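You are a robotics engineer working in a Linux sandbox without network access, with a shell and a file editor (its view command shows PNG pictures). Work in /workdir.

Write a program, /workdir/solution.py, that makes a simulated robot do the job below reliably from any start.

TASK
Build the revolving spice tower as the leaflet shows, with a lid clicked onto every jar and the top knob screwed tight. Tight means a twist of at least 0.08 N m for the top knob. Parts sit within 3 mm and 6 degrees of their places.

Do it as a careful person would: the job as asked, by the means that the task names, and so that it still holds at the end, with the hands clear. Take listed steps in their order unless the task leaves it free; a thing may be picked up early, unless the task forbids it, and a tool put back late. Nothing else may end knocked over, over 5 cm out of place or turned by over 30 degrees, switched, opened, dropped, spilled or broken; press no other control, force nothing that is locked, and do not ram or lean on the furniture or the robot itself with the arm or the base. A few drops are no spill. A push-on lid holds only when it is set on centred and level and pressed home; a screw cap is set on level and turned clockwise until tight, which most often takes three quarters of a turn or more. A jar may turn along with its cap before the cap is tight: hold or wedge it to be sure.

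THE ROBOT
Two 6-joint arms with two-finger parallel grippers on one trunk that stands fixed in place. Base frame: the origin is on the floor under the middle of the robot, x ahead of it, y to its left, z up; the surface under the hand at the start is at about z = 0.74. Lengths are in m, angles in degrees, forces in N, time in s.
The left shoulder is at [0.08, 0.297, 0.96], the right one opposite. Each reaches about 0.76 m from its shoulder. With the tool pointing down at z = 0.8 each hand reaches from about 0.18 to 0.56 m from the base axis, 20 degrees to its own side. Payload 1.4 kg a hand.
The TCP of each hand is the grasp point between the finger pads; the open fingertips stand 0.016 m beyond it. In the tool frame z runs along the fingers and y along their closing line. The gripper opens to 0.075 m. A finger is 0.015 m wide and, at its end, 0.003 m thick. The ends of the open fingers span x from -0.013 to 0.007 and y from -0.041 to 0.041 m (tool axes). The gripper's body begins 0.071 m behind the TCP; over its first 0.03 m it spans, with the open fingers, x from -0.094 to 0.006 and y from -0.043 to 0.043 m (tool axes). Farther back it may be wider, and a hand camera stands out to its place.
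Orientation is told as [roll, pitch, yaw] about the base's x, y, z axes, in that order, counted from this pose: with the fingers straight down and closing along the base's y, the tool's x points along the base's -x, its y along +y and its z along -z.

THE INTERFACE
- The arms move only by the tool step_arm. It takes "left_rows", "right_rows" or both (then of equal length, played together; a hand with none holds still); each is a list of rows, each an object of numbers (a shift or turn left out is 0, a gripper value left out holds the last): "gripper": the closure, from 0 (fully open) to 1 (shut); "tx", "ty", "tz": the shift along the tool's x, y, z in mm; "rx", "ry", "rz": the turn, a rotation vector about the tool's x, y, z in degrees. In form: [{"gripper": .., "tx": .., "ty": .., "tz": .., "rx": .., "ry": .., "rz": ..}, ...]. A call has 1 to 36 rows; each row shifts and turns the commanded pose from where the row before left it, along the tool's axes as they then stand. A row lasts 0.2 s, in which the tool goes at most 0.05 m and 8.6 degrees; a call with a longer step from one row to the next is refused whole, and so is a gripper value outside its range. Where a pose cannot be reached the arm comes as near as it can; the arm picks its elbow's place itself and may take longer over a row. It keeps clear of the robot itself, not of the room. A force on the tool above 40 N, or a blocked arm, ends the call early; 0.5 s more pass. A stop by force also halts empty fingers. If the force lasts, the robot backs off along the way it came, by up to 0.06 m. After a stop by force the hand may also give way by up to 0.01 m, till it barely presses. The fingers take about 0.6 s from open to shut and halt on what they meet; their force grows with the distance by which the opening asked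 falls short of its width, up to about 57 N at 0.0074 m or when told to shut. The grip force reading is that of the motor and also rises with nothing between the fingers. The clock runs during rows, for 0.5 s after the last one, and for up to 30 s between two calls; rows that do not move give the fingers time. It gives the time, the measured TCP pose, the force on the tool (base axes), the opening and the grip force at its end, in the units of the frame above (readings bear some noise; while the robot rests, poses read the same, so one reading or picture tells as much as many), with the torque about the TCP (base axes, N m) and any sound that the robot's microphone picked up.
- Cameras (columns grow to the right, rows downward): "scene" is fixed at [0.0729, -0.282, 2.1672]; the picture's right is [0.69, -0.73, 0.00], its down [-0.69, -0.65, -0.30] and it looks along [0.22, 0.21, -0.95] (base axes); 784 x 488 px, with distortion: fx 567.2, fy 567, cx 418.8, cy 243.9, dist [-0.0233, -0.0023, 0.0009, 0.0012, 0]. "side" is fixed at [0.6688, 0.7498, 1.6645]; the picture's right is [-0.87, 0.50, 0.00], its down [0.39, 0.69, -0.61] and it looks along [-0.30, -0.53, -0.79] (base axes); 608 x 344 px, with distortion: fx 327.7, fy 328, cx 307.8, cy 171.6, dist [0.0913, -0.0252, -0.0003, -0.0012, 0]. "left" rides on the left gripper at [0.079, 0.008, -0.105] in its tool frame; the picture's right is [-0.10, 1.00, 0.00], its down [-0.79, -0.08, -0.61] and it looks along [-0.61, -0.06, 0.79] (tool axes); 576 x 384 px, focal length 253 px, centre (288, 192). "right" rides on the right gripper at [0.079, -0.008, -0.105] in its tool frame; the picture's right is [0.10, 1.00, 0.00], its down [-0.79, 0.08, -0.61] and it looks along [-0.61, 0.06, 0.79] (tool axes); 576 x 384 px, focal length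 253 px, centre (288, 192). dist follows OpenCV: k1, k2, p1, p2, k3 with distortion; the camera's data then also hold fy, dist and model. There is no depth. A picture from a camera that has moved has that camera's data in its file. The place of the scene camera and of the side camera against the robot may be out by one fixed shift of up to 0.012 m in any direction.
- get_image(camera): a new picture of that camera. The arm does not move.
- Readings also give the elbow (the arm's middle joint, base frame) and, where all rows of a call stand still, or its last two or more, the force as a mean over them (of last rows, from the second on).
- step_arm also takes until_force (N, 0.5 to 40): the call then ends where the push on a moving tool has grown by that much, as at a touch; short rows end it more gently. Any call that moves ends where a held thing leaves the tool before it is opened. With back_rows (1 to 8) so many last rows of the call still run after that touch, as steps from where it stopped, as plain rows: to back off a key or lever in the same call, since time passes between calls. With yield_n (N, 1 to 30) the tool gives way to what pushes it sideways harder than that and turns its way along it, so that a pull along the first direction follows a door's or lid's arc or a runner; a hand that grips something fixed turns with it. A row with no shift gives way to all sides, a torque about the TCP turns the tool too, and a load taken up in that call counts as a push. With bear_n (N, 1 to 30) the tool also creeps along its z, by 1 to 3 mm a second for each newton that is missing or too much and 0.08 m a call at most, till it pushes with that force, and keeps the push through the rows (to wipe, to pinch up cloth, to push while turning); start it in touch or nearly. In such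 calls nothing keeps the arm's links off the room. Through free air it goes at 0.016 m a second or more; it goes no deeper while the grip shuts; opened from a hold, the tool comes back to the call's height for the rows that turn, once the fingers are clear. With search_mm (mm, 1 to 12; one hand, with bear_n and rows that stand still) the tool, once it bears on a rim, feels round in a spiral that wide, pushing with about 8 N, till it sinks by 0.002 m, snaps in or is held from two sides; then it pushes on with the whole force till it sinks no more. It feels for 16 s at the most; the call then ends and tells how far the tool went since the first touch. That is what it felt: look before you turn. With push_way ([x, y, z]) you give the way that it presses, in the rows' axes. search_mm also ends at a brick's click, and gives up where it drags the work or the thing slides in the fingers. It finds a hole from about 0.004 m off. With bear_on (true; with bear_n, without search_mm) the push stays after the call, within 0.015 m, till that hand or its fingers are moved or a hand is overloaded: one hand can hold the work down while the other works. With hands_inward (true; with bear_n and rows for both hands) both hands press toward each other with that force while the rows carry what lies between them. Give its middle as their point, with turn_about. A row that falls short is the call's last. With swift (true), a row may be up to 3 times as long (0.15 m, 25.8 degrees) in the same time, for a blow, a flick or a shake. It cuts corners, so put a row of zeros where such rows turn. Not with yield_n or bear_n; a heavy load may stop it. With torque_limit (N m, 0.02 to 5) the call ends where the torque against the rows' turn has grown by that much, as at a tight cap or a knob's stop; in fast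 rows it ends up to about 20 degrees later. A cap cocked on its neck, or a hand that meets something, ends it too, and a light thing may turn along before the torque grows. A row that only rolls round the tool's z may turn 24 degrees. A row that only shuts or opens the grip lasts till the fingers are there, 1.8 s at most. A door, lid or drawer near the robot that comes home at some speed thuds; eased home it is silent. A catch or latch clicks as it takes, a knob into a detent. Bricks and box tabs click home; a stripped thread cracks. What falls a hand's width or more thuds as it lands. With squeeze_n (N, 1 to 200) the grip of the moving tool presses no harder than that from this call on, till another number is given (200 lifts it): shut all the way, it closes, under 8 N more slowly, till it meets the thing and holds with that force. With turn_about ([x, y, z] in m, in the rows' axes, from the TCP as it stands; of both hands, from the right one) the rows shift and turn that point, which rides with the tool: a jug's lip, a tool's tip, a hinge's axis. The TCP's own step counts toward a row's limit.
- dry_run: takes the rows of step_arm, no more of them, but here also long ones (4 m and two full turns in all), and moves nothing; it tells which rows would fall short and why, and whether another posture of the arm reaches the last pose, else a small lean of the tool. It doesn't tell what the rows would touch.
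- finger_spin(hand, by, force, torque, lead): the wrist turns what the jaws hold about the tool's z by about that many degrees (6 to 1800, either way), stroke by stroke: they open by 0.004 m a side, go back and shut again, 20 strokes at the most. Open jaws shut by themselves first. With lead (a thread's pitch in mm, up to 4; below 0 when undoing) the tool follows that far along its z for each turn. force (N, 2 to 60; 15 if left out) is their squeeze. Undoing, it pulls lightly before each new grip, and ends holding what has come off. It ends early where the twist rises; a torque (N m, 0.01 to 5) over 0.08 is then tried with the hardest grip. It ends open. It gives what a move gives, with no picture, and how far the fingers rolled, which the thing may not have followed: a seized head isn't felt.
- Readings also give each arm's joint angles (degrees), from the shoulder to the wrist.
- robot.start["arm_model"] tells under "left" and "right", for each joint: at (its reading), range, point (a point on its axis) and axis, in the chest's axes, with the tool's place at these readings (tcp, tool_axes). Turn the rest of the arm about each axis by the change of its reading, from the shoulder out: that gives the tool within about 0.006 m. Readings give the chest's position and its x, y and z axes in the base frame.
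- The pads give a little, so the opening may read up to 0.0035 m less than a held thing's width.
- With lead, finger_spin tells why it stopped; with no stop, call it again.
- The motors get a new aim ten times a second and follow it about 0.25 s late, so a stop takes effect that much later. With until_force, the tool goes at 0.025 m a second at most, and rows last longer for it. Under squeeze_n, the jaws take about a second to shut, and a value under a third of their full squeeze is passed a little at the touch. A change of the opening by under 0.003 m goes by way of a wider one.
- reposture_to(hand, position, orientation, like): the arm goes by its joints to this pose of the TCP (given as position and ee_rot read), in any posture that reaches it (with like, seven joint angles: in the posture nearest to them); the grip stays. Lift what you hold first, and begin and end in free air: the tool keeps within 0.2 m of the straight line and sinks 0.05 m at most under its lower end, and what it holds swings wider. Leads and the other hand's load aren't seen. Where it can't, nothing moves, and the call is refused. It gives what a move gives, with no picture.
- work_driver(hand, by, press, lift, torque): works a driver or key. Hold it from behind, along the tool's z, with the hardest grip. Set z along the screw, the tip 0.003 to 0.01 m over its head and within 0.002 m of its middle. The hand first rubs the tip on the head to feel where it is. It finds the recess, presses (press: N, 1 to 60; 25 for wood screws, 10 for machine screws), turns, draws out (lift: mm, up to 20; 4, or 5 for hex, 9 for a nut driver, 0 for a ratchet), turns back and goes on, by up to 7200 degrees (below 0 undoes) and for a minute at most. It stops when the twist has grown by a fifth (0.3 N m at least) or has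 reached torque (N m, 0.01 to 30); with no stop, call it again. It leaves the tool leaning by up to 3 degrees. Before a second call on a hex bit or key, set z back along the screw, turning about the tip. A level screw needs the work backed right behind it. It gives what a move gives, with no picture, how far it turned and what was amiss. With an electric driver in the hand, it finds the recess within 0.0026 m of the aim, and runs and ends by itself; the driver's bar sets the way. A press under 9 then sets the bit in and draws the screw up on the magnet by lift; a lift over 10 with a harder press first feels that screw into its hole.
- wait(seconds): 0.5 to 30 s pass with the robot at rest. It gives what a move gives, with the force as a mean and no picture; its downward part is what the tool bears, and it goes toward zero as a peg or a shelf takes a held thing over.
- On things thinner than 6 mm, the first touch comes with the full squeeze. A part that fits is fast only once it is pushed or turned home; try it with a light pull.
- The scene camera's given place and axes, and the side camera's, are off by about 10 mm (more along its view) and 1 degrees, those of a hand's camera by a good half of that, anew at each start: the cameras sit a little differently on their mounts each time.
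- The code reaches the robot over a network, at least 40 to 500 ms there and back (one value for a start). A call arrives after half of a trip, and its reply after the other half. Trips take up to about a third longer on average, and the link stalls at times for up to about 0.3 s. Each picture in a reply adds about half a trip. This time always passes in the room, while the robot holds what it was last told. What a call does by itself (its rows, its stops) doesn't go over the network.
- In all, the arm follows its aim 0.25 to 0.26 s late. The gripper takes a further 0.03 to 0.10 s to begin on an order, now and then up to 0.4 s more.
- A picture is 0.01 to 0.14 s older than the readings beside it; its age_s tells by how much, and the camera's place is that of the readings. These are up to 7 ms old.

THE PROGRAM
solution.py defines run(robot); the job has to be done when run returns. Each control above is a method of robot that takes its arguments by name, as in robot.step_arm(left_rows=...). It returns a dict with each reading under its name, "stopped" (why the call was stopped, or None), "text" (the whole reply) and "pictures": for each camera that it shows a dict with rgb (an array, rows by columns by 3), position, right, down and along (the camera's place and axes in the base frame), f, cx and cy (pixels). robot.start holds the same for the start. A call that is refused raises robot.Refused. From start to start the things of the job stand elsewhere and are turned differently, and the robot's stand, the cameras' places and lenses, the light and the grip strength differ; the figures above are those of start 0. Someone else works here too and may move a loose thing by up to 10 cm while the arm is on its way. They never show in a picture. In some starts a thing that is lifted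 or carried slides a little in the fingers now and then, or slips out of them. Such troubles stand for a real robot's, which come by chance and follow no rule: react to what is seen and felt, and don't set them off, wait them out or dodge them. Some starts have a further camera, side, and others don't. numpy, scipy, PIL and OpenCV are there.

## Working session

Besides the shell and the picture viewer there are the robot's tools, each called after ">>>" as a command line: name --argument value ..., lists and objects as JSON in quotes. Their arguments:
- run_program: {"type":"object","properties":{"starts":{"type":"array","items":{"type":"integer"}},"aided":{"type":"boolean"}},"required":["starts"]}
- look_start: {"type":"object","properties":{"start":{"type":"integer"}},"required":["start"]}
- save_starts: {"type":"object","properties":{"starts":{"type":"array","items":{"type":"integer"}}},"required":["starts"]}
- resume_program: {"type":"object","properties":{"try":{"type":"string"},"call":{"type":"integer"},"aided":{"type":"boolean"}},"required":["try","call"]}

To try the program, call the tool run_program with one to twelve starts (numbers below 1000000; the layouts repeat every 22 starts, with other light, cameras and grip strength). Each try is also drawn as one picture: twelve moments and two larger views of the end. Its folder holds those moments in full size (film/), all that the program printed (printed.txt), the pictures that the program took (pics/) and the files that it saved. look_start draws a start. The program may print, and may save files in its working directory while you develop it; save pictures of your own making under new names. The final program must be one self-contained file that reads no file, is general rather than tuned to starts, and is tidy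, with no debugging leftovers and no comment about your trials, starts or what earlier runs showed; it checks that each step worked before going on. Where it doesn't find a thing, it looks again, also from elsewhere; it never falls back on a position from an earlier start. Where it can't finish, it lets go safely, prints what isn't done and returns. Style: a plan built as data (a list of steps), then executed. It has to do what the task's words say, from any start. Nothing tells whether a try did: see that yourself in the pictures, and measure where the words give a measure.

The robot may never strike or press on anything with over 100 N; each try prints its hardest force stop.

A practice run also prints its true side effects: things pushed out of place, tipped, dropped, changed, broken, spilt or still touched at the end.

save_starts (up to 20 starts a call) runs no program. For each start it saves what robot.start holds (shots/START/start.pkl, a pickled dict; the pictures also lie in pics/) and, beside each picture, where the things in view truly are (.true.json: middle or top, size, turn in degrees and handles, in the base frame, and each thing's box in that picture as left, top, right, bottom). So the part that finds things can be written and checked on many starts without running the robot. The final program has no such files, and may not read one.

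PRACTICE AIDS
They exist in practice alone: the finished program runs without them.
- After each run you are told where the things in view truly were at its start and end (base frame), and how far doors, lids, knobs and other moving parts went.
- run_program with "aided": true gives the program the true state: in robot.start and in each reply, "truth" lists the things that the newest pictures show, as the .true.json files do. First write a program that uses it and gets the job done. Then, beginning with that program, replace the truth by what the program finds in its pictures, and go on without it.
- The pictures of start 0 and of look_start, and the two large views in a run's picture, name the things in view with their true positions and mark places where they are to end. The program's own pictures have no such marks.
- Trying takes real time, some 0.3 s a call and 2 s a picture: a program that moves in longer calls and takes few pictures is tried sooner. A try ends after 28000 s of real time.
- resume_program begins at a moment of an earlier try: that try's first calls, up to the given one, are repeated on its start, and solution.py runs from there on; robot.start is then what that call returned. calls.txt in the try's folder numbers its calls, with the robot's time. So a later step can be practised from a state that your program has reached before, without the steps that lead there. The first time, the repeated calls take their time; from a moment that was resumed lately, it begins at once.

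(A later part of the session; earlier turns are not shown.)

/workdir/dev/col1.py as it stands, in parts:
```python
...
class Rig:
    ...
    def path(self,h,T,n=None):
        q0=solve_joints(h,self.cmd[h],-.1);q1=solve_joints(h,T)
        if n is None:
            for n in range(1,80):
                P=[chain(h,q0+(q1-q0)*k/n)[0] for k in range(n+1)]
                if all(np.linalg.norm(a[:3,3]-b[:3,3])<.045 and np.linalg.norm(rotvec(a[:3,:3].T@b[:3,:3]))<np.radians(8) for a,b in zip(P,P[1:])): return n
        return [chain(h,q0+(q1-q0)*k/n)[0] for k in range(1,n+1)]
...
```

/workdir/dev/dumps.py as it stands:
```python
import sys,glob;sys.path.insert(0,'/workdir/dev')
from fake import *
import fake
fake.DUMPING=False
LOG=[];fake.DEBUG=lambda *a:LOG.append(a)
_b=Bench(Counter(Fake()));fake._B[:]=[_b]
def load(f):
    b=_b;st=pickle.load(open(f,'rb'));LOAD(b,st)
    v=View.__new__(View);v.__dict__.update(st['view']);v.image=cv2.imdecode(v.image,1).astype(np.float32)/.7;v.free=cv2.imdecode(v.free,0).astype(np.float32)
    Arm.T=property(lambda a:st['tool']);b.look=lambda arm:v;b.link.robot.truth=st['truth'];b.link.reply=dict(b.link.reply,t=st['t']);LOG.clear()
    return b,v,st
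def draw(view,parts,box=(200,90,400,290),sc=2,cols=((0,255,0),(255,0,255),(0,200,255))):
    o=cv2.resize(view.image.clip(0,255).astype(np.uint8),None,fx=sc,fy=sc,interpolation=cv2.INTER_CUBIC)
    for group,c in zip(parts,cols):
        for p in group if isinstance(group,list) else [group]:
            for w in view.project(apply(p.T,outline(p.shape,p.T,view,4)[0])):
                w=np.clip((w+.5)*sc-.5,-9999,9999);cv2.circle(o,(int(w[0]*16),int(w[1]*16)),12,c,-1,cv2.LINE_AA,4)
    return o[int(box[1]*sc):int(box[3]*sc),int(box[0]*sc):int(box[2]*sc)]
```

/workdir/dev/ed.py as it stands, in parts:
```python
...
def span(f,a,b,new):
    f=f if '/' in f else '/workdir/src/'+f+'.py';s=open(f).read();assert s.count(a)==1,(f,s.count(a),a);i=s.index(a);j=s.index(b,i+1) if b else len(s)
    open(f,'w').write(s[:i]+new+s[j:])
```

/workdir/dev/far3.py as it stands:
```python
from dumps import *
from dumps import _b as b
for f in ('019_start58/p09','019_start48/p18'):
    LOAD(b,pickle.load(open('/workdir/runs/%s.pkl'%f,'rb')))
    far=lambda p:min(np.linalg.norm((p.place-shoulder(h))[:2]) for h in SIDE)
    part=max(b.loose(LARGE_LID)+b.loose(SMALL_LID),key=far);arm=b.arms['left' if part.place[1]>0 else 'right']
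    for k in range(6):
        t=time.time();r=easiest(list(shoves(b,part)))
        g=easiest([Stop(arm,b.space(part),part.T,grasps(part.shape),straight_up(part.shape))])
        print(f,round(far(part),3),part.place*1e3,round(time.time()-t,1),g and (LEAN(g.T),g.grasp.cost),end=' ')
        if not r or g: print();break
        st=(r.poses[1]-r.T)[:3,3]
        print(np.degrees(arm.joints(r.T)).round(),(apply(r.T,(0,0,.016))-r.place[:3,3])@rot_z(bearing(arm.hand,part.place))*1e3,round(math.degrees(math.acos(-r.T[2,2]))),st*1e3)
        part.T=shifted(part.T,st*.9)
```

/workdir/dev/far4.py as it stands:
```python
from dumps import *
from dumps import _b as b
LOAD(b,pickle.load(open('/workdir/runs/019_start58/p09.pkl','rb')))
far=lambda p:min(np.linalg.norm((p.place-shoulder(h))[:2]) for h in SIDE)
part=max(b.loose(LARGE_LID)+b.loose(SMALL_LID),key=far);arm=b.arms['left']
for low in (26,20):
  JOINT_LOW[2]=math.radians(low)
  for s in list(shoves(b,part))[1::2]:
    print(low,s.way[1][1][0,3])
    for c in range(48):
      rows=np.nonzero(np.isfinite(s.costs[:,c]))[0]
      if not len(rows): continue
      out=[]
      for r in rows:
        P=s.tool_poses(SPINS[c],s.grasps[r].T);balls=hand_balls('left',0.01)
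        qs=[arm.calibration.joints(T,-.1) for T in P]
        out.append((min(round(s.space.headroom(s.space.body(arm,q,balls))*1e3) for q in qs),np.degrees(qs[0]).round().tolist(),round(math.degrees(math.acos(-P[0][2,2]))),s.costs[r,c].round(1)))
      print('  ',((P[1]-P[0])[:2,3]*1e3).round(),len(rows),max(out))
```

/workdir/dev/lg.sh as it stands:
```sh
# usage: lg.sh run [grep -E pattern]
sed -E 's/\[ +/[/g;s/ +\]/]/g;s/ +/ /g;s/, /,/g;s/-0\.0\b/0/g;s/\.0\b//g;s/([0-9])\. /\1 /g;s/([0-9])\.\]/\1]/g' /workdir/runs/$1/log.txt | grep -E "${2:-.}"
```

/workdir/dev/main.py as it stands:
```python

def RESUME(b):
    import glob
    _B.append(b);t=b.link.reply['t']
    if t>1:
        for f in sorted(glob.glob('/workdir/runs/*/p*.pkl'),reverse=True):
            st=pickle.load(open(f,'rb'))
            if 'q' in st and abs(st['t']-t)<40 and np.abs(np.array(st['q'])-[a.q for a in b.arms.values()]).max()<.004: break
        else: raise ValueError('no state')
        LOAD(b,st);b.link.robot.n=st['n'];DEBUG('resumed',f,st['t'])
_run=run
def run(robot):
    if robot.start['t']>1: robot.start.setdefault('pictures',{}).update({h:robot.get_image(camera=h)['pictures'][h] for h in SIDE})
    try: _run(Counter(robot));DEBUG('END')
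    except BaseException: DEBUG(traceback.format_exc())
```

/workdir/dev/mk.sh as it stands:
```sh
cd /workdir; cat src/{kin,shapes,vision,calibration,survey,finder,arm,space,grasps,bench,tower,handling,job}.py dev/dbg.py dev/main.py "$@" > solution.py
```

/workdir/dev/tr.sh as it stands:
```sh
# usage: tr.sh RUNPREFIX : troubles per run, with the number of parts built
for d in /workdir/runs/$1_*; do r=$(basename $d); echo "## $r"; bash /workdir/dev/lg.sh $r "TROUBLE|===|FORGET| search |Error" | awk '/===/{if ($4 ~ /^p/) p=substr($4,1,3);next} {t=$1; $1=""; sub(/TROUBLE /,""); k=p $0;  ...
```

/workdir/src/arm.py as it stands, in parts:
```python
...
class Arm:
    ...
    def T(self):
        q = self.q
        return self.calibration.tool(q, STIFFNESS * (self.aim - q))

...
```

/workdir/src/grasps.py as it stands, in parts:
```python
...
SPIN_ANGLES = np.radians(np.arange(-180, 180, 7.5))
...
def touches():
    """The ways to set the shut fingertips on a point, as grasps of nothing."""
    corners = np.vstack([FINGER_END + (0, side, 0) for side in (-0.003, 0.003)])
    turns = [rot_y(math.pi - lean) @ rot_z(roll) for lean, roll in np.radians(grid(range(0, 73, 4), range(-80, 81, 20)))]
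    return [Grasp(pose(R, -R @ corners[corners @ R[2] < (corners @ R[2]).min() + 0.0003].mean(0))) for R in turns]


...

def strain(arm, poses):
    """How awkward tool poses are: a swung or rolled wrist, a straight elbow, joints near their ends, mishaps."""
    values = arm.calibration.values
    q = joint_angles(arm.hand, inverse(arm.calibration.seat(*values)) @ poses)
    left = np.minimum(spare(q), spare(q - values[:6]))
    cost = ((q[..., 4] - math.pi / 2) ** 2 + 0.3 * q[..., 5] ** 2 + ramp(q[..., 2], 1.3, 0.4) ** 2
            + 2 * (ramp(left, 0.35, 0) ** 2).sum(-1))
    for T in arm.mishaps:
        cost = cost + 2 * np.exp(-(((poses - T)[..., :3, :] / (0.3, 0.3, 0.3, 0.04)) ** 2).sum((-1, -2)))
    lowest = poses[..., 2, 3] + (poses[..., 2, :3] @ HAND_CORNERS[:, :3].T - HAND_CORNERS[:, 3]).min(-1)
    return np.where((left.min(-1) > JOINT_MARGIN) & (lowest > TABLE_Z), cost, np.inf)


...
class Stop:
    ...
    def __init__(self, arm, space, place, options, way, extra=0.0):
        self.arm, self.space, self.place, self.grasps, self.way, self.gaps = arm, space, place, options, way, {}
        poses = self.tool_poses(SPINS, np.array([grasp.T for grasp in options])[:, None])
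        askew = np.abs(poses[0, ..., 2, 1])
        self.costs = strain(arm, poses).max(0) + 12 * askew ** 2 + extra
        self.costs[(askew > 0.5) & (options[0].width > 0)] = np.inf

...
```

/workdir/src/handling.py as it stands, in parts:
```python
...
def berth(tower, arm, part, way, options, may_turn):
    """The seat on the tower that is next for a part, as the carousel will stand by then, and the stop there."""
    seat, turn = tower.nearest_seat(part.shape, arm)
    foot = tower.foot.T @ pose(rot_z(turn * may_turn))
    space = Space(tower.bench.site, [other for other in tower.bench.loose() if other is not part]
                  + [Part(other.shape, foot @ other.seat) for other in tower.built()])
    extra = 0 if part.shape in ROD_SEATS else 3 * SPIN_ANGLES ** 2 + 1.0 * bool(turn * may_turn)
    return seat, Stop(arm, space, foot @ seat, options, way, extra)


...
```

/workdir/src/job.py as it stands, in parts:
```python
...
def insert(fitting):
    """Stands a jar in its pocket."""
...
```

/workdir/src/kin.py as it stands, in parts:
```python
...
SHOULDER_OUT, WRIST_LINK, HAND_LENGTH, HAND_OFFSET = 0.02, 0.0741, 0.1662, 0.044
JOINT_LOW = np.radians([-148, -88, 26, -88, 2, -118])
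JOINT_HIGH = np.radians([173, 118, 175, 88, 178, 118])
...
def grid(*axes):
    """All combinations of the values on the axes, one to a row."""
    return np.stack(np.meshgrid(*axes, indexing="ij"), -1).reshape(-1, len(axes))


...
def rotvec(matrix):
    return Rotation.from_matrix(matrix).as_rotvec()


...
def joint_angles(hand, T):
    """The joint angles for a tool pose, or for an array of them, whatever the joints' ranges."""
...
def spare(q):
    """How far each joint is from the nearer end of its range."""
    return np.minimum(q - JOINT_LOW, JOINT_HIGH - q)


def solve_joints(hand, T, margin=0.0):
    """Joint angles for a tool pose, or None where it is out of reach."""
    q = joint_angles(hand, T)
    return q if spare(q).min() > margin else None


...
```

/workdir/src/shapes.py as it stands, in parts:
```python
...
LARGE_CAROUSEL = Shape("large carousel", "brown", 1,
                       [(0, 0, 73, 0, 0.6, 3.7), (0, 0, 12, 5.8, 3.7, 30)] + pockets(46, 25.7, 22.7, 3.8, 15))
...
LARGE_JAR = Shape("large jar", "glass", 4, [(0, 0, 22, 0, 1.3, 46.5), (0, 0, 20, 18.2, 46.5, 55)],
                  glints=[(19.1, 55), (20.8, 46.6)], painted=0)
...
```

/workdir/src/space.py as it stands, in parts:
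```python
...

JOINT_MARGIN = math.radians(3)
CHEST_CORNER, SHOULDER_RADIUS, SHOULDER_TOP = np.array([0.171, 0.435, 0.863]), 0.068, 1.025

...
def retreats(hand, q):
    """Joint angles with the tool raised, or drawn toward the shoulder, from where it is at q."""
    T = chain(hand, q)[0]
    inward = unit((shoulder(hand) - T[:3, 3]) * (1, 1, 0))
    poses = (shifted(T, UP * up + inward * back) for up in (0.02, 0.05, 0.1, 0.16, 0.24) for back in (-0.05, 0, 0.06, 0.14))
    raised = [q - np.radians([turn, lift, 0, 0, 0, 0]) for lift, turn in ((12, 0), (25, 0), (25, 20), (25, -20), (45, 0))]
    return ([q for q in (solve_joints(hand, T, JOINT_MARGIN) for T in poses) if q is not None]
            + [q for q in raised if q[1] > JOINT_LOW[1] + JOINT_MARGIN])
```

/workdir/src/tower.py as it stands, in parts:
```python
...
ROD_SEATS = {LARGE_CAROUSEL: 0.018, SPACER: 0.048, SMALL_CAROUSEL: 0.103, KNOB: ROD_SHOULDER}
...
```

```bash
cd /workdir/dev; sed -i "s#for f in ('019_start58/p09','019_start48/p18'):#for f in sys.argv[1:]:#; s#'/workdir/runs/%s.pkl'%f#'/tmp/sv_%s.pkl'%f#" far3.py; python far3.py 021_start58 021_start80 019_start58; sed -i "s#/workdir/runs/019_start58/p09.pkl#/tmp/sv_021_start58.pkl#" far4.py; python far4.py
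```

```text
021_start58 0.728 [769.81 136.27 740.  ] 1.6 None 
021_start80 0.728 [769.73 136.36 740.  ] 1.5 None 
019_start58 0.728 [769.68 136.34 740.  ] 1.4 None 
26 -0.035
   [ 9. 34.] 7 (1, [19.0, 94.0, 26.0, -4.0, 95.0, -56.0], 68, np.float64(25.3))
   [ 5. 35.] 4 (3, [13.0, 94.0, 27.0, 0.0, 96.0, 85.0], 64, np.float64(25.6))
   [ 0. 35.] 2 (-3, [15.0, 93.0, 31.0, -7.0, 105.0, 88.0], 68, np.float64(24.8))
26 -0.065
   [17. 63.] 5 (1, [19.0, 94.0, 26.0, -4.0, 95.0, -56.0], 68, np.float64(24.3))
   [ 8. 64.] 4 (3, [13.0, 94.0, 27.0, 0.0, 96.0, 85.0], 64, np.float64(24.2))
   [ 0. 65.] 2 (-3, [15.0, 93.0, 31.0, -7.0, 105.0, 88.0], 68, np.float64(23.2))
20 -0.035
   [ 9. 34.] 11 (3, [20.0, 96.0, 21.0, 3.0, 95.0, -76.0], 64, np.float64(27.1))
   [ 5. 35.] 8 (3, [13.0, 94.0, 27.0, 0.0, 96.0, 85.0], 64, np.float64(24.8))
   [ 0. 35.] 6 (3, [15.0, 96.0, 21.0, 4.0, 105.0, 89.0], 64, np.float64(24.7))
   [-5. 35.] 1 (-22, [17.0, 97.0, 23.0, -5.0, 114.0, 70.0], 72, np.float64(22.4))
20 -0.065Traceback (most recent call last):
  File "/workdir/dev/far4.py", line 17, in <module>
    out.append((min(round(s.space.headroom(s.space.body(arm,q,balls))*1e3) for q in qs),np.degrees(qs[0]).round().tolist(),round(math.degrees(math.acos(-P[0][2,2]))),s.costs[r,c].round(1)))
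                ~~~^^^^^^^^^^^^^^^^^^^^^^^^^^^^^^^^^^^^^^^^^^^^^^^^^^^^^^^^^^^^^^^^^^^^
  File "/workdir/dev/far4.py", line 17, in <genexpr>
    out.append((min(round(s.space.headroom(s.space.body(arm,q,balls))*1e3) for q in qs),np.degrees(qs[0]).round().tolist(),round(math.degrees(math.acos(-P[0][2,2]))),s.costs[r,c].round(1)))
                                           ~~~~~~~~~~~~^^^^^^^^^^^^^
  File "/workdir/solution.py", line 1397, in body
    joints = apply(arm.calibration.seat(*values), chain(arm.hand, q + values[:6])[1])
                                                                  ~~^~~~~~~~~~~~
TypeError: unsupported operand type(s) for +: 'NoneType' and 'float'
```

```bash
cd /workdir/dev; python - <<'E'
from dumps import *
np.set_printoptions(precision=1)
R=[]
for f in glob.glob('/workdir/runs/021*/lag.pkl')+glob.glob('/workdir/runs/019_start58/lag.pkl')+glob.glob('/workdir/runs/018_start24/lag.pkl'):
    with open(f,'rb') as F:
        try:
            while 1:
                h,bf,q,aim,way,held,val=pickle.load(F)
                if q[2]<math.radians(36): R.append((round(math.degrees(q[2]),1),f[14:25],np.degrees(aim-q)[1:4],way[1:4],np.degrees(q-bf)[1:4],np.degrees(val[7:10])))
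        except EOFError: pass
for r in sorted(R,key=lambda r:r[0])[:34]:print(*r)
E
```

```text
20.1 019_start58 [-3.1  3.4 -2.3] [-1. -1.  1.] [ -9.6 -42.3  74.6] [-0.1 -0.1 -0.1]
20.6 019_start58 [-4.2  4.9 -3.6] [-1. -1.  1.] [-10.9 -47.8  93.3] [-0.1 -0.  -0.2]
22.8 019_start58 [-1.2  1.4 -1.1] [-1. -1.  1.] [-11.1 -42.3  77.7] [-0.2 -0.  -0.1]
23.4 019_start58 [-1.4  1.7 -1.5] [ 1. -1.  1.] [ 14.  -25.6  19.8] [-0.  -0.1  0. ]
23.6 019_start58 [-0.8  0.6 -1.7] [ 1. -1.  1.] [ 21.4 -33.4  12.3] [-0.2 -0.  -0.1]
24.1 019_start58 [-0.9 -0.6 -0.7] [ 1. -1.  1.] [ 21.5 -32.1  10.9] [-0.1 -0.1 -0.1]
24.3 019_start58 [-1.6  1.2 -1.6] [ 1. -1.  1.] [ 21.9 -32.5  11.1] [-0.1 -0.  -0.2]
24.9 019_start58 [-0.9 -1.2 -0.6] [ 1. -1.  1.] [ 21.6 -31.9  11.1] [-0.2 -0.2  0. ]
25.7 019_start58 [ 0.3  0.6 -0. ] [ 1. -1.  1.] [ 6.1 -6.4  0.5] [-0.1 -0.1 -0.2]
26.6 019_start58 [-0.7  3.5 -3.3] [ 1. -1. -1.] [ 3.4 -6.5  2.4] [-0.2 -0.  -0. ]
26.9 018_start24 [-0.1  1.3 -0.2] [ 1. -1. -1.] [ 28.6 -33.  -36.3] [-0.1 -0.1 -0. ]
27.0 019_start58 [ 1.  -3.3  2.2] [-1. -1.  1.] [-13.1 -37.9  74.4] [-0.2 -0.1  0. ]
28.6 019_start58 [ 0.7  1.1 -2. ] [ 1. -1. -1.] [ 2.5 -4.9  1.1] [-0.1 -0.  -0.1]
28.7 019_start58 [ 0.3  1.5 -1. ] [ 1. -1.  1.] [ 3.6 -5.7  2.6] [-0.2 -0.  -0.1]
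28.9 018_start24 [-1.  -1.   0.6] [-1. -1.  1.] [-5.2 -3.6  9.1] [ 0.  -0.3  0. ]
29.0 019_start58 [ 0.9  1.4 -0.9] [ 1. -1.  1.] [ 2.2 -5.1  1.8] [-0.1  0.1 -0. ]
29.1 019_start58 [ 0.8  0.5 -0.9] [ 1. -1. -1.] [ 4.8 -3.8 -0.8] [-0.1 -0.1 -0.1]
29.2 019_start58 [ 1.1  0.5 -1.4] [ 1. -1. -1.] [ 84.6 -70.  -57.2] [-0.  -0.1 -0.1]
29.6 019_start58 [-0.   1.6 -0.9] [1. 1. 1.] [ 1.2 -1.   1.8] [-0.1 -0.  -0.1]
29.6 019_start58 [ 0.8  0.8 -0.9] [ 1. -1. -1.] [ 2.2 -3.7  0. ] [-0.1  0.  -0.1]
29.8 019_start58 [ 0.8 -0.5  0.4] [ 1. -1.  1.] [ 1.6 -1.6  1.1] [-0.  -0.1  0.1]
29.8 019_start58 [ 0.1 -0.2 -0.1] [ 1. -1. -1.] [ 3.2 -4.  -1.1] [-0.1 -0.  -0. ]
29.9 019_start58 [-0.2  0.3  0.1] [ 1. -1.  1.] [  4.6 -10.   15.9] [-0.2  0.1 -0.1]
30.1 019_start58 [ 1.4 -0.5  0.2] [ 1. -1.  1.] [ 2.3 -4.7  1. ] [-0.  -0.  -0.1]
30.1 019_start58 [-0.3  0.2  0. ] [ 1. -1.  1.] [  5.4 -10.6  16.7] [-0.2  0.1  0.1]
30.1 019_start58 [ 0.5  1.  -0.4] [ 1.  1. -1.] [ 0.3  0.5 -0.5] [-0.1  0.1 -0. ]
30.2 019_start58 [ 0.4  1.3 -2.1] [ 1. -1. -1.] [ 2.6 -4.8  1.6] [-0.2 -0.1  0.1]
30.4 019_start58 [ 0.3  1.1 -0.7] [ 1. -1.  1.] [ 2.8 -4.6  1.3] [-0.2 -0.1  0.1]
30.6 019_start58 [1.1 0.2 0.4] [ 1. -1. -1.] [ 77.4 -69.5 -54.9] [ 0.  -0.1  0.1]
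30.6 019_start58 [ 0.6 -0.6  0.4] [ 1. -1.  1.] [  4.3 -10.   15.8] [ 0.  -0.1  0.1]
30.6 019_start58 [ 1.1 -0.4 -0.2] [ 1. -1. -1.] [ 4.2 -2.7 -1.8] [-0.1 -0.  -0.1]
30.7 021_start53 [ 0.5  0.4 -0.9] [ 1. -1. -1.] [ 5.  -3.2 -1.1] [-0.1 -0.1 -0.1]
30.9 019_start58 [ 0.4  1.5 -1.5] [ 1. -1. -1.] [ 5.3 -5.8 -0.8] [-0.2 -0.2  0. ]
30.9 019_start58 [ 0.9 -0.5 -0.3] [ 1. -1. -1.] [ 3.8 -2.3 -1.5] [-0.1  0.  -0.1]
```

```bash
cd /workdir; python - <<'E'
import sys;sys.path.insert(0,'dev');from ed import *
sub('kin',("-88, 26, -88","-88, 18, -88"))
sub('space',("JOINT_MARGIN = math.radians(3)\n","JOINT_MARGIN, ELBOW_RESERVE = math.radians(3), np.radians([0, 0, 8, 0, 0, 0])\n"))
span('space',"    return ([q for q in (solve_joints(hand, T, JOINT_MARGIN)",None,'''    return [q for q in [*(joint_angles(hand, T) for T in poses), *raised] if spare(q - ELBOW_RESERVE).min() > JOINT_MARGIN]
''')
sub('grasps',("def strain(arm, poses):","def strain(arm, poses, reserve):"),("left = np.minimum(spare(q), spare(q - values[:6]))","left = np.minimum(spare(q - reserve), spare(q - values[:6]))"),
("""        askew = np.abs(poses[0, ..., 2, 1])
        self.costs = strain(arm, poses).max(0) + 12 * askew ** 2 + extra
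        self.costs[(askew > 0.5) & (options[0].width > 0)] = np.inf""","""        askew, gripping = np.abs(poses[0, ..., 2, 1]), options[0].width > 0
        self.costs = strain(arm, poses, ELBOW_RESERVE * gripping).max(0) + 12 * askew ** 2 + extra
        self.costs[(askew > 0.5) & gripping] = np.inf"""),
("grid(range(0, 73, 4), range(-80, 81, 20))","grid([*range(0, 60, 5), *range(60, 73, 2)], range(-90, 91, 15))"))
E
bash dev/mk.sh; cd dev; python far3.py 021_start58 021_start41 021_start42 021_start53
```

```text
021_start58 0.728 [769.81 136.27 740.  ] 2.3 None 
021_start41 0.705 [756.87 193.17 740.01] 2.2 (52, np.float64(3.453785605518526)) 
021_start42 0.697 [756.8  330.52 740.  ] 2.6 None [ -3.  87.  33.   0.  69. -58.] [ 29.29 -15.58   2.72] 64 [-60.05  24.87   0.  ]
021_start42 0.645 [702.75 352.9  740.  ] 2.1 (52, np.float64(3.453785605518526)) 
021_start53 0.724 [ 779.13 -218.87  740.  ] 2.1 None [  6.  91.  26.   2.  68. -59.] [13.45 25.33  2.72] 64 [-16.82 -62.79   0.  ]
021_start53 0.704 [ 763.99 -275.38  740.  ] 2.2 None [  2.  86.  37.  -5.  78. -54.] [28.56  2.32  2.72] 64 [-65.   0.   0.]
021_start53 0.646 [ 705.49 -275.38  740.  ] 2.2 (48, np.float64(3.4188790204786392)) 
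```

```bash
cd /workdir/dev; sed -i 's/for low in (26,20):/for low in (18,):/; s/qs=\[arm.calibration.joints(T,-.1) for T in P\]/qs=[arm.calibration.joints(T,-.1) for T in P]\n        if any(q is None for q in qs): continue/; s/s.costs\[r,c\].round(1)))/s.costs[r,c].round(1),[round(s.space.room(s.space.body(arm,q,balls))*1e3) for q in qs],s.room(P,.01)))/; s/max(out))/out and max(out))/' far4.py; python far4.py; python - <<'E'
from dumps import *
for r in('021_start58','021_start80','019_start58','018_start36'):
    s=pickle.load(open('/tmp/sv_%s.pkl'%r,'rb'));print(s['site']['leaflet'][:3,3]*1e3,np.degrees(rotvec(s['site']['leaflet'][:3,:3])))
E
```

```text
18 -0.035
   [ 9. 34.] 33 (6, [19.0, 97.0, 17.0, 4.0, 95.0, -56.0], 66, np.float64(24.9), [-2, 1, 27, 13], 0)
   [ 5. 35.] 24 (5, [14.0, 97.0, 18.0, 8.0, 70.0, -84.0], 64, np.float64(25.6), [-4, 5, 34, 17], 0)
   [ 0. 35.] 12 (5, [15.0, 97.0, 19.0, 6.0, 104.0, 84.0], 64, np.float64(24.2), [-5, -12, 12, 19], 0)
   [-5. 35.] 5 (-2, [13.0, 98.0, 20.0, -1.0, 96.0, 79.0], 68, np.float64(23.7), [-12, -13, 5, 3], 0)
   [-9. 34.] 1 (-5, [15.0, 99.0, 21.0, -4.0, 105.0, 82.0], 70, np.float64(23.5), [-13, -14, -2, 10], 0)
   [-21. -28.] 2 (-2, [12.0, 99.0, 18.0, 0.0, 81.0, -77.0], 68, np.float64(28.1), [-1, -7, 19, 28], 0)
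18 -0.065
   [17. 63.] 25 (6, [19.0, 97.0, 17.0, 4.0, 95.0, -56.0], 66, np.float64(23.9), [-2, 16, 40, 13], 0)
   [ 8. 64.] 24 (5, [14.0, 97.0, 18.0, 8.0, 70.0, -84.0], 64, np.float64(24.2), [-4, 6, 21, 17], 0)
   [ 0. 65.] 12 (5, [15.0, 97.0, 19.0, 6.0, 104.0, 84.0], 64, np.float64(22.6), [-5, -5, 16, 19], 0)
   [-8. 64.] 5 (-2, [13.0, 98.0, 20.0, -1.0, 96.0, 79.0], 68, np.float64(22.1), [-12, -7, 19, 3], 0)
   [-17.  63.] 1 (-5, [15.0, 99.0, 21.0, -4.0, 105.0, 82.0], 70, np.float64(21.8), [-13, -16, 3, 10], 0)
[ 753.37 -145.17  740.  ] [0.   0.   4.02]
[ 750.96 -143.26  740.  ] [0.   0.   4.07]
[ 753.13 -145.35  740.  ] [0.   0.   4.06]
[ 753.13 -145.09  740.  ] [0.   0.   4.13]
```

```bash
cd /workdir; python - <<'E'
import sys;sys.path.insert(0,'dev');from ed import *
sub('handling',("""    extra = 0 if part.shape in ROD_SEATS else 3 * SPIN_ANGLES ** 2 + 1.0 * bool(turn * may_turn)
""","""    flat = np.array([[grasp.T[2, 2] > -0.58] for grasp in options])
    extra = 0 if part.shape in ROD_SEATS else 3 * SPIN_ANGLES ** 2 + 1.0 * bool(turn * may_turn) + 4 * flat
"""))
sub('/workdir/dev/far3.py',("    far=lambda","    b.parts=[p for p in b.parts if p.shape not in(LARGE_JAR,LARGE_CAROUSEL)]\n    far=lambda"))
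E
bash dev/mk.sh; cd dev; python far3.py 021_start58; cat pl.py; cd ..; timeout 250 python dev/fake.py 019_start47 p20 2>&1 | tail -3 | cut -c1-200
```

```text
021_start58 0.728 [769.81 136.27 740.  ] 2.0 None [ 15.  94.  27.  -1. 105.  83.] [  8.16 -27.53   1.07] 66 [ 0. 65.  0.]
021_start58 0.718 [769.81 194.77 740.  ] 1.9 None [  9.  94.  24.   2.  72. -67.] [ 15.25 -29.37   2.11] 66 [-16.82  62.79   0.  ]
021_start58 0.696 [754.67 251.28 740.  ] 2.0 None [  7.  85.  34.   6.  84. -32.] [ 10.78 -29.09   2.8 ] 60 [-16.82  62.79   0.  ]
021_start58 0.68 [739.53 307.78 740.  ] 2.2 (52, np.float64(3.453785605518526)) 
from dumps import *
import re
fake.SNAP=lambda *a:0
R=collections.defaultdict(list);N=collections.defaultdict(list)
sh=grid([-1,0,1],[-1,0,1],np.arange(-2,3.1,1))*MM
for d in sorted(glob.glob('/workdir/runs/%s*'%sys.argv[1])):
    for l in open(d+'/log.txt'):
        if m:=re.match(r'(\d+) placed',l):
            b,v,st=load(d+'/d%04d_tower.pkl'%int(m[1]));t=Tower(b);t.see(v);pad=apply(st['tool'],PAD)
            p=min((p for p in t.built() if p.shape.name in l),key=lambda p:np.linalg.norm(p.middle-pad))
            if p.shape is KNOB: p.T=shifted(p.T,UP*.006)
            R[p.shape.name].append(match(p,[v],b.parts,sh).max())
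    for f in sorted(glob.glob(d+'/d*_tower.pkl'))[::2]:
        b,v,st=load(f);t=Tower(b)
        if v.camera=='scene' or t.tier is t.foot: continue
        jar,lid=(LARGE_JAR,LARGE_LID) if t.tier.shape is LARGE_CAROUSEL else (SMALL_JAR,SMALL_LID)
        s=jar if t.free_seats(jar) else lid
        if b.holder or not t.free_seats(s) or not t.see(v,swing=32): continue
        p=Part(s,t.foot.T@t.nearest_seat(s,b.arms[v.camera])[0]);N[s.name].append(match(p,[v],b.parts,sh).max())
for k in R: print(k,np.sort(R[k])[:12].round(2),np.median(R[k]).round(2),'absent',np.sort(N[k])[-6:].round(2))
344 stroke 16 True 0.4
354 END
 real 1.405339241027832
```

>>> run_program --starts '[90,93,94,95,101,102]' --aided true

```text
start 90: the program ran to its end; ended at 2049 s after 852 calls; force stops 0; side effects: none; picture: runs/022_start90/film.png
truly, at the start (base frame, m): spice tower foot middle [0.569, 0.034, 0.838], turned -109.0 degrees; large carousel middle [0.578, 0.225, 0.764], turned -90.0 degrees; large spice jar middle [0.333, 0.079, 0.767], turned 122.0 degrees; large spice jar middle [0.424, 0.156, 0.776], turned 93.0 degrees; large spice jar middle [0.643, 0.47, 0.767], turned 83.0 degrees; large spice jar middle [0.794, 0.344, 0.767], turned 65.0 degrees; small carousel middle [0.556, -0.149, 0.78], turned 10.0 degrees; small spice jar middle [0.341, -0.386, 0.763], turned -82.0 degrees; small spice jar middle [0.549, -0.431, 0.763], turned -148.0 degrees; small spice jar middle [0.431, -0.425, 0.763], turned -92.0 degrees; small spice jar middle [0.734, -0.318, 0.763], turned -10.0 degrees; spacer tube middle [0.318, -0.118, 0.767], turned 178.0 degrees; large spice jar lid middle [0.413, 0.437, 0.752], turned 90.0 degrees; large spice jar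 lid middle [0.421, 0.226, 0.755], turned -176.0 degrees; large spice jar lid middle [0.331, 0.418, 0.746], turned 155.0 degrees; large spice jar lid middle [0.438, 0.348, 0.755], turned 18.0 degrees
truly, at the end (base frame, m): spice tower foot middle [0.568, 0.034, 0.838], turned -110.0 degrees; large carousel middle [0.568, 0.034, 0.782], turned -78.0 degrees; large spice jar middle [0.542, -0.005, 0.798], turned -145.0 degrees; large spice jar middle [0.529, 0.06, 0.798], turned 82.0 degrees; large spice jar middle [0.606, 0.009, 0.798], turned -145.0 degrees; large spice jar middle [0.593, 0.072, 0.798], turned -51.0 degrees; small carousel middle [0.568, 0.034, 0.883], turned -66.0 degrees; small spice jar middle [0.607, 0.018, 0.879], turned 112.0 degrees; small spice jar middle [0.529, 0.049, 0.879], turned -98.0 degrees; small spice jar middle [0.553, -0.006, 0.879], turned 60.0 degrees; spacer tube middle [0.568, 0.034, 0.824], turned -128.0 degrees; large spice jar lid middle [0.542, -0.005, 0.825], turned 95.0 degrees; large spice jar lid middle [0.606, 0.009, 0.825], turned -14.0 degrees; large spice jar lid middle [0.529, 0.06, 0.825], turned 144.0 degrees; large spice jar lid middle [0.593, 0.072, 0.825], turned -111.0 degrees; small spice jar lid middle [0.607, 0.018, 0.901], turned 125.0 degrees
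The spice tower is built.

start 93: the program ran to its end; ended at 1656 s after 792 calls; force stops 0; side effects: none; picture: runs/022_start93/film.png
truly, at the start (base frame, m): spice tower foot middle [0.54, -0.01, 0.838], turned -90.0 degrees; large carousel middle [0.578, 0.175, 0.764], turned -90.0 degrees; large spice jar middle [0.338, -0.092, 0.772], turned -75.0 degrees; large spice jar middle [0.419, 0.016, 0.776], turned 3.0 degrees; large spice jar middle [0.563, 0.341, 0.776], turned -49.0 degrees; large spice jar middle [0.462, 0.191, 0.776], turned 80.0 degrees; small carousel middle [0.578, -0.195, 0.78], turned -90.0 degrees; small spice jar middle [0.363, 0.045, 0.772], turned 98.0 degrees; small spice jar middle [0.46, -0.2, 0.772], turned -34.0 degrees; small spice jar middle [0.492, -0.322, 0.772], turned 107.0 degrees; small spice jar middle [0.766, -0.272, 0.763], turned 93.0 degrees; spacer tube middle [0.314, 0.004, 0.767], turned -34.0 degrees; large spice jar lid middle [0.491, 0.289, 0.755], turned 178.0 degrees; large spice jar lid middle [0.317, 0.26, 0.746], turned -50.0 degrees; large spice jar lid middle [0.659, 0.315, 0.755], turned 60.0 degrees; large spice jar lid middle [0.522, 0.431, 0.746], turned -73.0 degrees
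truly, at the end (base frame, m): spice tower foot middle [0.537, -0.011, 0.838], turned -91.0 degrees; large carousel middle [0.537, -0.011, 0.782], turned -87.0 degrees; large spice jar middle [0.506, -0.046, 0.798], turned -75.0 degrees; large spice jar middle [0.568, 0.023, 0.798], turned -87.0 degrees; large spice jar middle [0.571, -0.042, 0.798], turned 84.0 degrees; large spice jar middle [0.503, 0.02, 0.798], turned 61.0 degrees; small carousel middle [0.537, -0.012, 0.883], turned -95.0 degrees; small spice jar middle [0.509, 0.021, 0.879], turned 86.0 degrees; small spice jar middle [0.504, -0.039, 0.879], turned -20.0 degrees; small spice jar middle [0.564, -0.044, 0.879], turned -125.0 degrees; small spice jar middle [0.569, 0.015, 0.879], turned -46.0 degrees; spacer tube middle [0.537, -0.011, 0.824], turned -109.0 degrees; large spice jar lid middle [0.506, -0.046, 0.825], turned -135.0 degrees; large spice jar lid middle [0.568, 0.023, 0.825], turned 109.0 degrees; large spice jar lid middle [0.503, 0.02, 0.825], turned 18.0 degrees; large spice jar lid middle [0.571, -0.042, 0.825], turned 51.0 degrees
The spice tower is built.

start 94: the program ran to its end; ended at 1529 s after 716 calls; force stops 0; side effects: none; picture: runs/022_start94/film.png
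truly, at the start (base frame, m): spice tower foot middle [0.54, -0.06, 0.838], turned -90.0 degrees; large carousel middle [0.533, 0.11, 0.764], turned -7.0 degrees; large spice jar middle [0.345, -0.104, 0.773], turned -96.0 degrees; large spice jar middle [0.454, 0.238, 0.776], turned -33.0 degrees; large spice jar middle [0.74, 0.241, 0.767], turned 16.0 degrees; large spice jar middle [0.328, 0.22, 0.767], turned -173.0 degrees; small carousel middle [0.701, -0.442, 0.777], turned 5.0 degrees; small spice jar middle [0.329, 0.047, 0.763], turned 113.0 degrees; small spice jar middle [0.322, -0.248, 0.763], turned -114.0 degrees; small spice jar middle [0.31, -0.42, 0.758], turned 96.0 degrees; small spice jar middle [0.56, -0.535, 0.763], turned 162.0 degrees; spacer tube middle [0.404, 0.076, 0.776], turned 7.0 degrees; large spice jar lid middle [0.557, 0.292, 0.755], turned -121.0 degrees; large spice jar lid middle [0.336, 0.304, 0.746], turned 0.0 degrees; large spice jar lid middle [0.649, 0.411, 0.746], turned 144.0 degrees; large spice jar lid middle [0.466, 0.329, 0.753], turned -84.0 degrees
truly, at the end (base frame, m): spice tower foot middle [0.54, -0.06, 0.838], turned -90.0 degrees; large carousel middle [0.54, -0.06, 0.782], turned -4.0 degrees; large spice jar middle [0.57, -0.094, 0.798], turned -3.0 degrees; large spice jar middle [0.509, -0.025, 0.798], turned -65.0 degrees; large spice jar middle [0.574, -0.029, 0.798], turned -116.0 degrees; large spice jar middle [0.505, -0.09, 0.798], turned 166.0 degrees; small carousel middle [0.54, -0.06, 0.883], turned -11.0 degrees; small spice jar middle [0.516, -0.025, 0.879], turned 13.0 degrees; small spice jar middle [0.564, -0.095, 0.879], turned -30.0 degrees; small spice jar middle [0.574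, -0.036, 0.879], turned 144.0 degrees; small spice jar middle [0.505, -0.084, 0.879], turned -139.0 degrees; spacer tube middle [0.54, -0.06, 0.824], turned -112.0 degrees; large spice jar lid middle [0.574, -0.029, 0.825], turned 101.0 degrees; large spice jar lid middle [0.505, -0.09, 0.825], turned 67.0 degrees; large spice jar lid middle [0.57, -0.094, 0.825], turned -92.0 degrees; large spice jar lid middle [0.509, -0.025, 0.825], turned 174.0 degrees
Stopped, since the top knob is no longer where it was.
Not done: screw the top knob tight.

start 95: the program ran to its end; ended at 1643 s after 772 calls; force stops 0; side effects: none; picture: runs/022_start95/film.png
truly, at the start (base frame, m): spice tower foot middle [0.526, 0.044, 0.838], turned 168.0 degrees; large carousel middle [0.521, 0.262, 0.764], turned -91.0 degrees; large spice jar middle [0.363, 0.242, 0.776], turned 89.0 degrees; large spice jar middle [0.286, 0.181, 0.767], turned 17.0 degrees; large spice jar middle [0.376, 0.517, 0.767], turned -111.0 degrees; large spice jar middle [0.279, 0.26, 0.767], turned -51.0 degrees; small carousel middle [0.528, -0.145, 0.78], turned -90.0 degrees; small spice jar middle [0.358, 0.086, 0.772], turned 154.0 degrees; small spice jar middle [0.689, -0.324, 0.763], turned 55.0 degrees; small spice jar middle [0.677, -0.225, 0.763], turned -104.0 degrees; small spice jar middle [0.444, -0.247, 0.772], turned 166.0 degrees; spacer tube middle [0.276, 0.357, 0.75], turned 95.0 degrees; large spice jar lid middle [0.383, 0.175, 0.755], turned -29.0 degrees; large spice jar lid middle [0.425, 0.419, 0.755], turned 52.0 degrees; large spice jar lid middle [0.696, 0.344, 0.746], turned 48.0 degrees; large spice jar lid middle [0.603, 0.48, 0.746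], turned 101.0 degrees
truly, at the end (base frame, m): spice tower foot middle [0.525, 0.045, 0.838], turned 167.0 degrees; large carousel middle [0.525, 0.045, 0.782], turned 2.0 degrees; large spice jar middle [0.49, 0.077, 0.798], turned 58.0 degrees; large spice jar middle [0.558, 0.014, 0.798], turned 85.0 degrees; large spice jar middle [0.493, 0.011, 0.798], turned -96.0 degrees; large spice jar middle [0.555, 0.079, 0.798], turned 111.0 degrees; small carousel middle [0.525, 0.045, 0.883], turned -93.0 degrees; small spice jar middle [0.496, 0.077, 0.879], turned 144.0 degrees; small spice jar middle [0.556, 0.074, 0.879], turned -87.0 degrees; small spice jar middle [0.553, 0.015, 0.879], turned 13.0 degrees; small spice jar middle [0.494, 0.017, 0.879], turned -171.0 degrees; spacer tube middle [0.525, 0.045, 0.824], turned 41.0 degrees; large spice jar lid middle [0.555, 0.079, 0.825], turned 147.0 degrees; large spice jar lid middle [0.558, 0.014, 0.825], turned 174.0 degrees; large spice jar lid middle [0.49, 0.077, 0.825], turned 5.0 degrees; large spice jar lid middle [0.493, 0.011, 0.825], turned 133.0 degrees
The spice tower is built.

start 101: the program ran to its end; ended at 1457 s after 711 calls; force stops 0; side effects: none; picture: runs/022_start101/film.png
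truly, at the start (base frame, m): spice tower foot middle [0.428, 0.229, 0.838], turned -111.0 degrees; large carousel middle [0.478, 0.425, 0.764], turned -90.0 degrees; large spice jar middle [0.231, 0.341, 0.767], turned 161.0 degrees; large spice jar middle [0.351, 0.431, 0.776], turned 3.0 degrees; large spice jar middle [0.286, 0.671, 0.767], turned -110.0 degrees; large spice jar middle [0.234, 0.543, 0.767], turned -75.0 degrees; small carousel middle [0.48, 0.005, 0.78], turned -88.0 degrees; small spice jar middle [0.24, 0.193, 0.763], turned 13.0 degrees; small spice jar middle [0.577, -0.178, 0.763], turned 57.0 degrees; small spice jar middle [0.241, -0.083, 0.767], turned 32.0 degrees; small spice jar middle [0.362, -0.235, 0.763], turned 137.0 degrees; spacer tube middle [0.427, 0.11, 0.776], turned -48.0 degrees; large spice jar lid middle [0.353, 0.546, 0.755], turned -135.0 degrees; large spice jar lid middle [0.221, 0.459, 0.746], turned -123.0 degrees; large spice jar lid middle [0.451, 0.7, 0.746], turned 40.0 degrees; large spice jar lid middle [0.648, 0.618, 0.746], turned -4.0 degrees
truly, at the end (base frame, m): spice tower foot middle [0.428, 0.229, 0.838], turned -111.0 degrees; large carousel middle [0.428, 0.229, 0.782], turned -131.0 degrees; large spice jar middle [0.431, 0.183, 0.798], turned 170.0 degrees; large spice jar middle [0.425, 0.275, 0.798], turned -101.0 degrees; large spice jar middle [0.382, 0.226, 0.798], turned -166.0 degrees; large spice jar middle [0.474, 0.232, 0.798], turned 85.0 degrees; small carousel middle [0.428, 0.229, 0.883], turned -45.0 degrees; small spice jar middle [0.386, 0.229, 0.879], turned 75.0 degrees; small spice jar middle [0.429, 0.187, 0.879], turned 124.0 degrees; small spice jar middle [0.471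, 0.229, 0.879], turned 6.0 degrees; small spice jar middle [0.428, 0.271, 0.879], turned 103.0 degrees; spacer tube middle [0.428, 0.229, 0.824], turned -66.0 degrees; large spice jar lid middle [0.431, 0.183, 0.825], turned -77.0 degrees; large spice jar lid middle [0.382, 0.226, 0.825], turned 136.0 degrees; large spice jar lid middle [0.474, 0.232, 0.825], turned 180.0 degrees; large spice jar lid middle [0.425, 0.275, 0.825], turned -97.0 degrees
Stopped, since the yellow lid is out of reach.
Not done: click the yellow lids on; screw the top knob tight.

start 102: the program ran to its end; ended at 604 s after 331 calls; force stops 0; side effects: none; picture: runs/022_start102/film.png
truly, at the start (base frame, m): spice tower foot middle [0.59, -0.11, 0.838], turned -90.0 degrees; large carousel middle [0.628, 0.075, 0.764], turned -90.0 degrees; large spice jar middle [0.444, 0.175, 0.776], turned 70.0 degrees; large spice jar middle [0.385, 0.062, 0.771], turned 45.0 degrees; large spice jar middle [0.368, -0.131, 0.767], turned 109.0 degrees; large spice jar middle [0.758, 0.335, 0.767], turned -82.0 degrees; small carousel middle [0.641, -0.283, 0.78], turned -99.0 degrees; small spice jar middle [0.452, -0.3, 0.772], turned 46.0 degrees; small spice jar middle [0.375, -0.466, 0.763], turned 63.0 degrees; small spice jar middle [0.66, -0.559, 0.763], turned -90.0 degrees; small spice jar middle [0.729, -0.395, 0.767], turned 39.0 degrees; spacer tube middle [0.534, -0.293, 0.776], turned 105.0 degrees; large spice jar lid middle [0.485, 0.095, 0.755], turned 16.0 degrees; large spice jar lid middle [0.52, 0.365, 0.746], turned 43.0 degrees; large spice jar lid middle [0.769, 0.138, 0.746], turned 64.0 degrees; large spice jar lid middle [0.543, 0.21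, 0.755], turned -105.0 degrees
truly, at the end (base frame, m): spice tower foot middle [0.59, -0.11, 0.838], turned -90.0 degrees; large carousel middle [0.59, -0.11, 0.782], turned -11.0 degrees; large spice jar middle [0.551, -0.136, 0.798], turned 70.0 degrees; large spice jar middle [0.564, -0.072, 0.798], turned -42.0 degrees; large spice jar middle [0.615, -0.148, 0.798], turned -159.0 degrees; large spice jar middle [0.628, -0.085, 0.798], turned 64.0 degrees; small carousel middle [0.641, -0.283, 0.78], turned -99.0 degrees; small spice jar middle [0.452, -0.3, 0.772], turned 46.0 degrees; small spice jar middle [0.375, -0.466, 0.763], turned 63.0 degrees; small spice jar middle [0.66, -0.559, 0.763], turned -90.0 degrees; small spice jar middle [0.729, -0.395, 0.767], turned 38.0 degrees; spacer tube middle [0.534, -0.293, 0.776], turned 105.0 degrees; large spice jar lid middle [0.628, -0.085, 0.825], turned -176.0 degrees; large spice jar lid middle [0.551, -0.136, 0.825], turned 7.0 degrees; large spice jar lid middle [0.781, 0.146, 0.746], turned 48.0 degrees; large spice jar lid middle [0.564, -0.072, 0.825], turned 155.0 degrees
Stopped, since the red lid is out of reach.
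Not done: click the red lids on; slide the spacer tube onto the rod; slide the small carousel onto the rod; stand the small jars in it; click the yellow lids on; screw the top knob tight.
```

```bash
cd /workdir; bash dev/tr.sh 022 130; bash dev/lg.sh 022_start102 | grep -A12 " touch red" | head -16 | cut -c1-150; for r in 90 93 95; do bash dev/lg.sh 022_start$r "stroke|knob -?[0-9]|truth spice" | tail -4 | tr '\n' ';'; echo; done
```

```text
## 022_start101
657 p11 the tower did not show where it was [__init__,look,confirm] 
857 p14 search 4 [] [] 
909 p15 the small jar has slid in the fingers [__init__,look] 
978 p15 the small jar does not go into its place [insert,attempts] 
1211 p19 FORGET yellow lid [0.7 -0 0.74] 
1239 p19 search 4 [(yellow lid,[0.707,-0.004,0.74],[0,0,1])] [] 
1259 p19 FORGET yellow lid [0.71 -0 0.74] 
1288 p19 search 4 [(yellow lid,[0.731,-0.031,0.74],[0,0,1])] [] 
1312 p19 something is in the way of the right hand [fetch,draw_near,touch,descend] 
1325 p19 FORGET yellow lid [0.73 -0.03 0.74] 
1353 p19 search 4 [(yellow lid,[0.735,-0.032,0.74],[0,0,1])] [] 
1379 p19 FORGET yellow lid [0.74 -0.03 0.74] 
1407 p19 search 4 [(yellow lid,[0.738,-0.003,0.74],[0,0,1])] [] 
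1430 p19 FORGET yellow lid [0.74 -0 0.74] 
1457 p19 search 4 [(yellow lid,[0.744,-0.006,0.74],[0,0,1])] [] 
1457 p19 the yellow lid is out of reach [fetch,draw_near,touch] x5
## 022_start102
462 p08 FORGET red lid [0.52 0.36 0.74] 
462 p08 the red lid is no longer where it was [fetch,pick,see_loose] 
475 p08 search 4 [(red lid,[0.582,0.33,0.74],[0,0,1])] [] 
579 p09 FORGET red lid [0.77 0.14 0.74] 
604 p09 search 4 [(red lid,[0.781,0.145,0.74],[0,0,1])] [] 
604 p09 the red lid is out of reach [fetch,draw_near,touch] x6
## 022_start90
1181 p15 search 4 [] [] 
## 022_start93
118 p01 the tower did not show where it was [__init__,look,confirm] 
1608 p21 the top knob is not tight [tighten] 
## 022_start94
704 p11 the tower did not show where it was [__init__,look,confirm] 
1348 p20 search 4 [(top knob,[0.415,0.008,0.749],[0,0,1])] [] 
1348 p20 FORGET top knob [0.54 -0.06 0.92] 
1348 p20 the top knob has not stayed in its place [finish,check] 
1358 p20 FORGET top knob [0.42 0.01 0.75] 
1358 p20 the top knob is no longer where it was [fetch,pick,see_loose] 
1396 p20 search 7 [(top knob,[0.413,0.014,0.749],[0,0,1])] [] 
1406 p20 FORGET top knob [0.41 0.01 0.75] 
1406 p20 the top knob is no longer where it was [fetch,pick,see_loose] 
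1435 p20 search 4 [(top knob,[0.414,0.015,0.749],[0,0,1])] [] 
1444 p20 FORGET top knob [0.41 0.02 0.75] 
1444 p20 the top knob is no longer where it was [fetch,pick,see_loose] 
1472 p20 search 4 [(top knob,[0.414,0.015,0.749],[0,0,1])] [] 
1482 p20 FORGET top knob [0.41 0.02 0.75] 
1482 p20 the top knob is no longer where it was [fetch,pick,see_loose] 
1510 p20 search 4 [(top knob,[0.416,0.014,0.749],[0,0,1])] [] 
1520 p20 FORGET top knob [0.42 0.01 0.75] 
1520 p20 the top knob is no longer where it was [fetch,pick,see_loose] 
## 022_start95
564 p10 the tower did not show where it was [__init__,look,confirm] 
640 p11 the tower did not show where it was [__init__,look,confirm] 
847 p14 search 4 [] [] 
556 touch red lid left [15 95 26 -1 105 84] [8.15 -27.53 1.07] 66 [0 65 0]
579 descend [[0.8,0.5,-0.3]]
579 FORGET red lid [0.77 0.14 0.74]
579 truth large spice jar lid [0.769,0.138,0.746] 64 0 [0.74,0.753]
580 hooked [6.09 -28.4 -9.35] [1.9,-0.6,3.4]
586 hooked [-12.29 34.6 -7.17] [-2,-0.8,1.6]
588 truth large spice jar lid [0.781,0.146,0.746] 48 0 [0.74,0.753]
604 === saved search0604 call 331
604 search 4 [('red lid',[0.781,0.145,0.74],[0,0,1])] []
604 TROUBLE the red lid is out of reach ['fetch','draw_near','touch']
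604 === saved p09_ call 331
604 TROUBLE the red lid is out of reach ['fetch','draw_near','touch']
604 === saved p09_ call 331
1997 stroke 17 True 0.03;2020 stroke 18 True 0.01;2035 stroke 19 True -0.01;2038 truth spice tower foot [0.568,0.034,0.838] -110 0 [0.749,0.927];
1608 placed top knob 0.608 True;1632 stroke 0 True 0.01;1645 stroke 1 True 0.01;1647 truth spice tower foot [0.537,-0.011,0.838] -91 0 [0.749,0.927];
1598 stroke 17 True -0.02;1617 stroke 18 True 0.02;1631 stroke 19 True -0.01;1633 truth spice tower foot [0.525,0.045,0.838] 167 0 [0.749,0.927];
```

```bash
cd /workdir; bash dev/lg.sh 022_start94 | awk '$1>1255 && $1<1410' | cut -c1-150; cat dev/sn.py; ls runs/022_start94/s1[2-9]* | xargs -n1 basename | tr '\n' ' '
```

```text
1257 descend [[-2.2,-2,-0.8]]
1262 hook 0.46 [3.3 -2 3] [-1.6 0.9 1.3] -> [-1.9 -0.1 -6.8]
1262 EXTRA {'heard': 'snap'}
1263 press 5 [-0.58 0.05 10.84] ['snap']
1268 tower 0.643 [0.3 1.6 -0.5 -0.5]
1268 placed yellow lid 0.905 True
1268 === saved p20 call 603
1268 plan top knob [0.52 -0.22 0.75] [0 0 1] 2.797 [('right',36,36,37)]
1275 hover top knob 0.73 [-0.2 -0 -0]
1277 descend [[-1.7,-0.4,-1.1]]
1279 grip 32 32
1281 held 0.413 [0.4 1 -0] 
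1286 held 0.413 [0.1 0.2 -0.1] 
1286 tower 0.653 [0.1 -1.1 0.1 -0]
1289 descend [[0.4,-0.1,0.9]]
1303 knob -1 [0.5 -0.3 10.5] 5.012
1306 held 0.457 [-0.5 -1.3 0] 
1306 tower 0.648 [-0 -1.2 0 -0.1]
1310 descend [[0.2,0.6,-1.6]]
1324 knob -3 [-0.8 2.1 8.6] 2.955
1327 EXTRA {'heard': 'thud'}
1330 tower 0.723 [-1.6 0.3 -0.1 0.3]
1330 placed top knob 0.148 True
1348 === saved search1348 call 644
1348 search 4 [('top knob',[0.415,0.008,0.749],[0,0,1])] []
1348 FORGET top knob [0.54 -0.06 0.92]
1348 TROUBLE the top knob has not stayed in its place ['finish','check']
1348 === saved p20_ call 644
1348 plan top knob [0.42 0.01 0.75] [-0 -0 1] 2.803 [('right',36,36,36)]
1358 hover top knob 0.225 [-6.8 -0.2 -1.4]
1358 FORGET top knob [0.42 0.01 0.75]
1358 TROUBLE the top knob is no longer where it was ['fetch','pick','see_loose']
1358 === saved p20_ call 647
1396 === saved search1396 call 666
1396 search 7 [('top knob',[0.413,0.014,0.749],[0,0,1])] []
1396 plan top knob [0.41 0.01 0.75] [-0 0 1] 2.804 [('right',36,36,36)]
1406 hover top knob 0.313 [-0.6 -5.1 -0.1]
1406 FORGET top knob [0.41 0.01 0.75]
1406 TROUBLE the top knob is no longer where it was ['fetch','pick','see_loose']
1406 === saved p20_ call 669
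import sys;sys.path.insert(0,'/workdir/dev')
from util import *
# usage: sn.py run cols scale x0 y0 x1 y1 pattern...
run=sys.argv[1];cols=int(sys.argv[2]);sc=float(sys.argv[3]);x0,y0,x1,y1=map(int,sys.argv[4:8])
fs=[f for p in sys.argv[8:] for f in sorted(glob.glob(f'/workdir/runs/{run}/{p}'))]
montage([cv2.resize(np.array(Image.open(f).convert('RGB'))[y0:y1,x0:x1],None,fx=sc,fy=sc,interpolation=cv2.INTER_AREA if sc<1 else cv2.INTER_CUBIC) for f in fs],cols,labels=['/'.join(f.split('/')[3:])[4:] for f in fs])
s1208_placed_yellow_lid.jpg s1252_above_yellow_lid.jpg s1268_placed_yellow_lid.jpg s1286_above_top_knob.jpg s1306_above_top_knob.jpg s1330_placed_top_knob.jpg s1358_hover.jpg s1406_hover.jpg s1444_hover.jpg s1482_hover.jpg s1520_hover.jpg 
```

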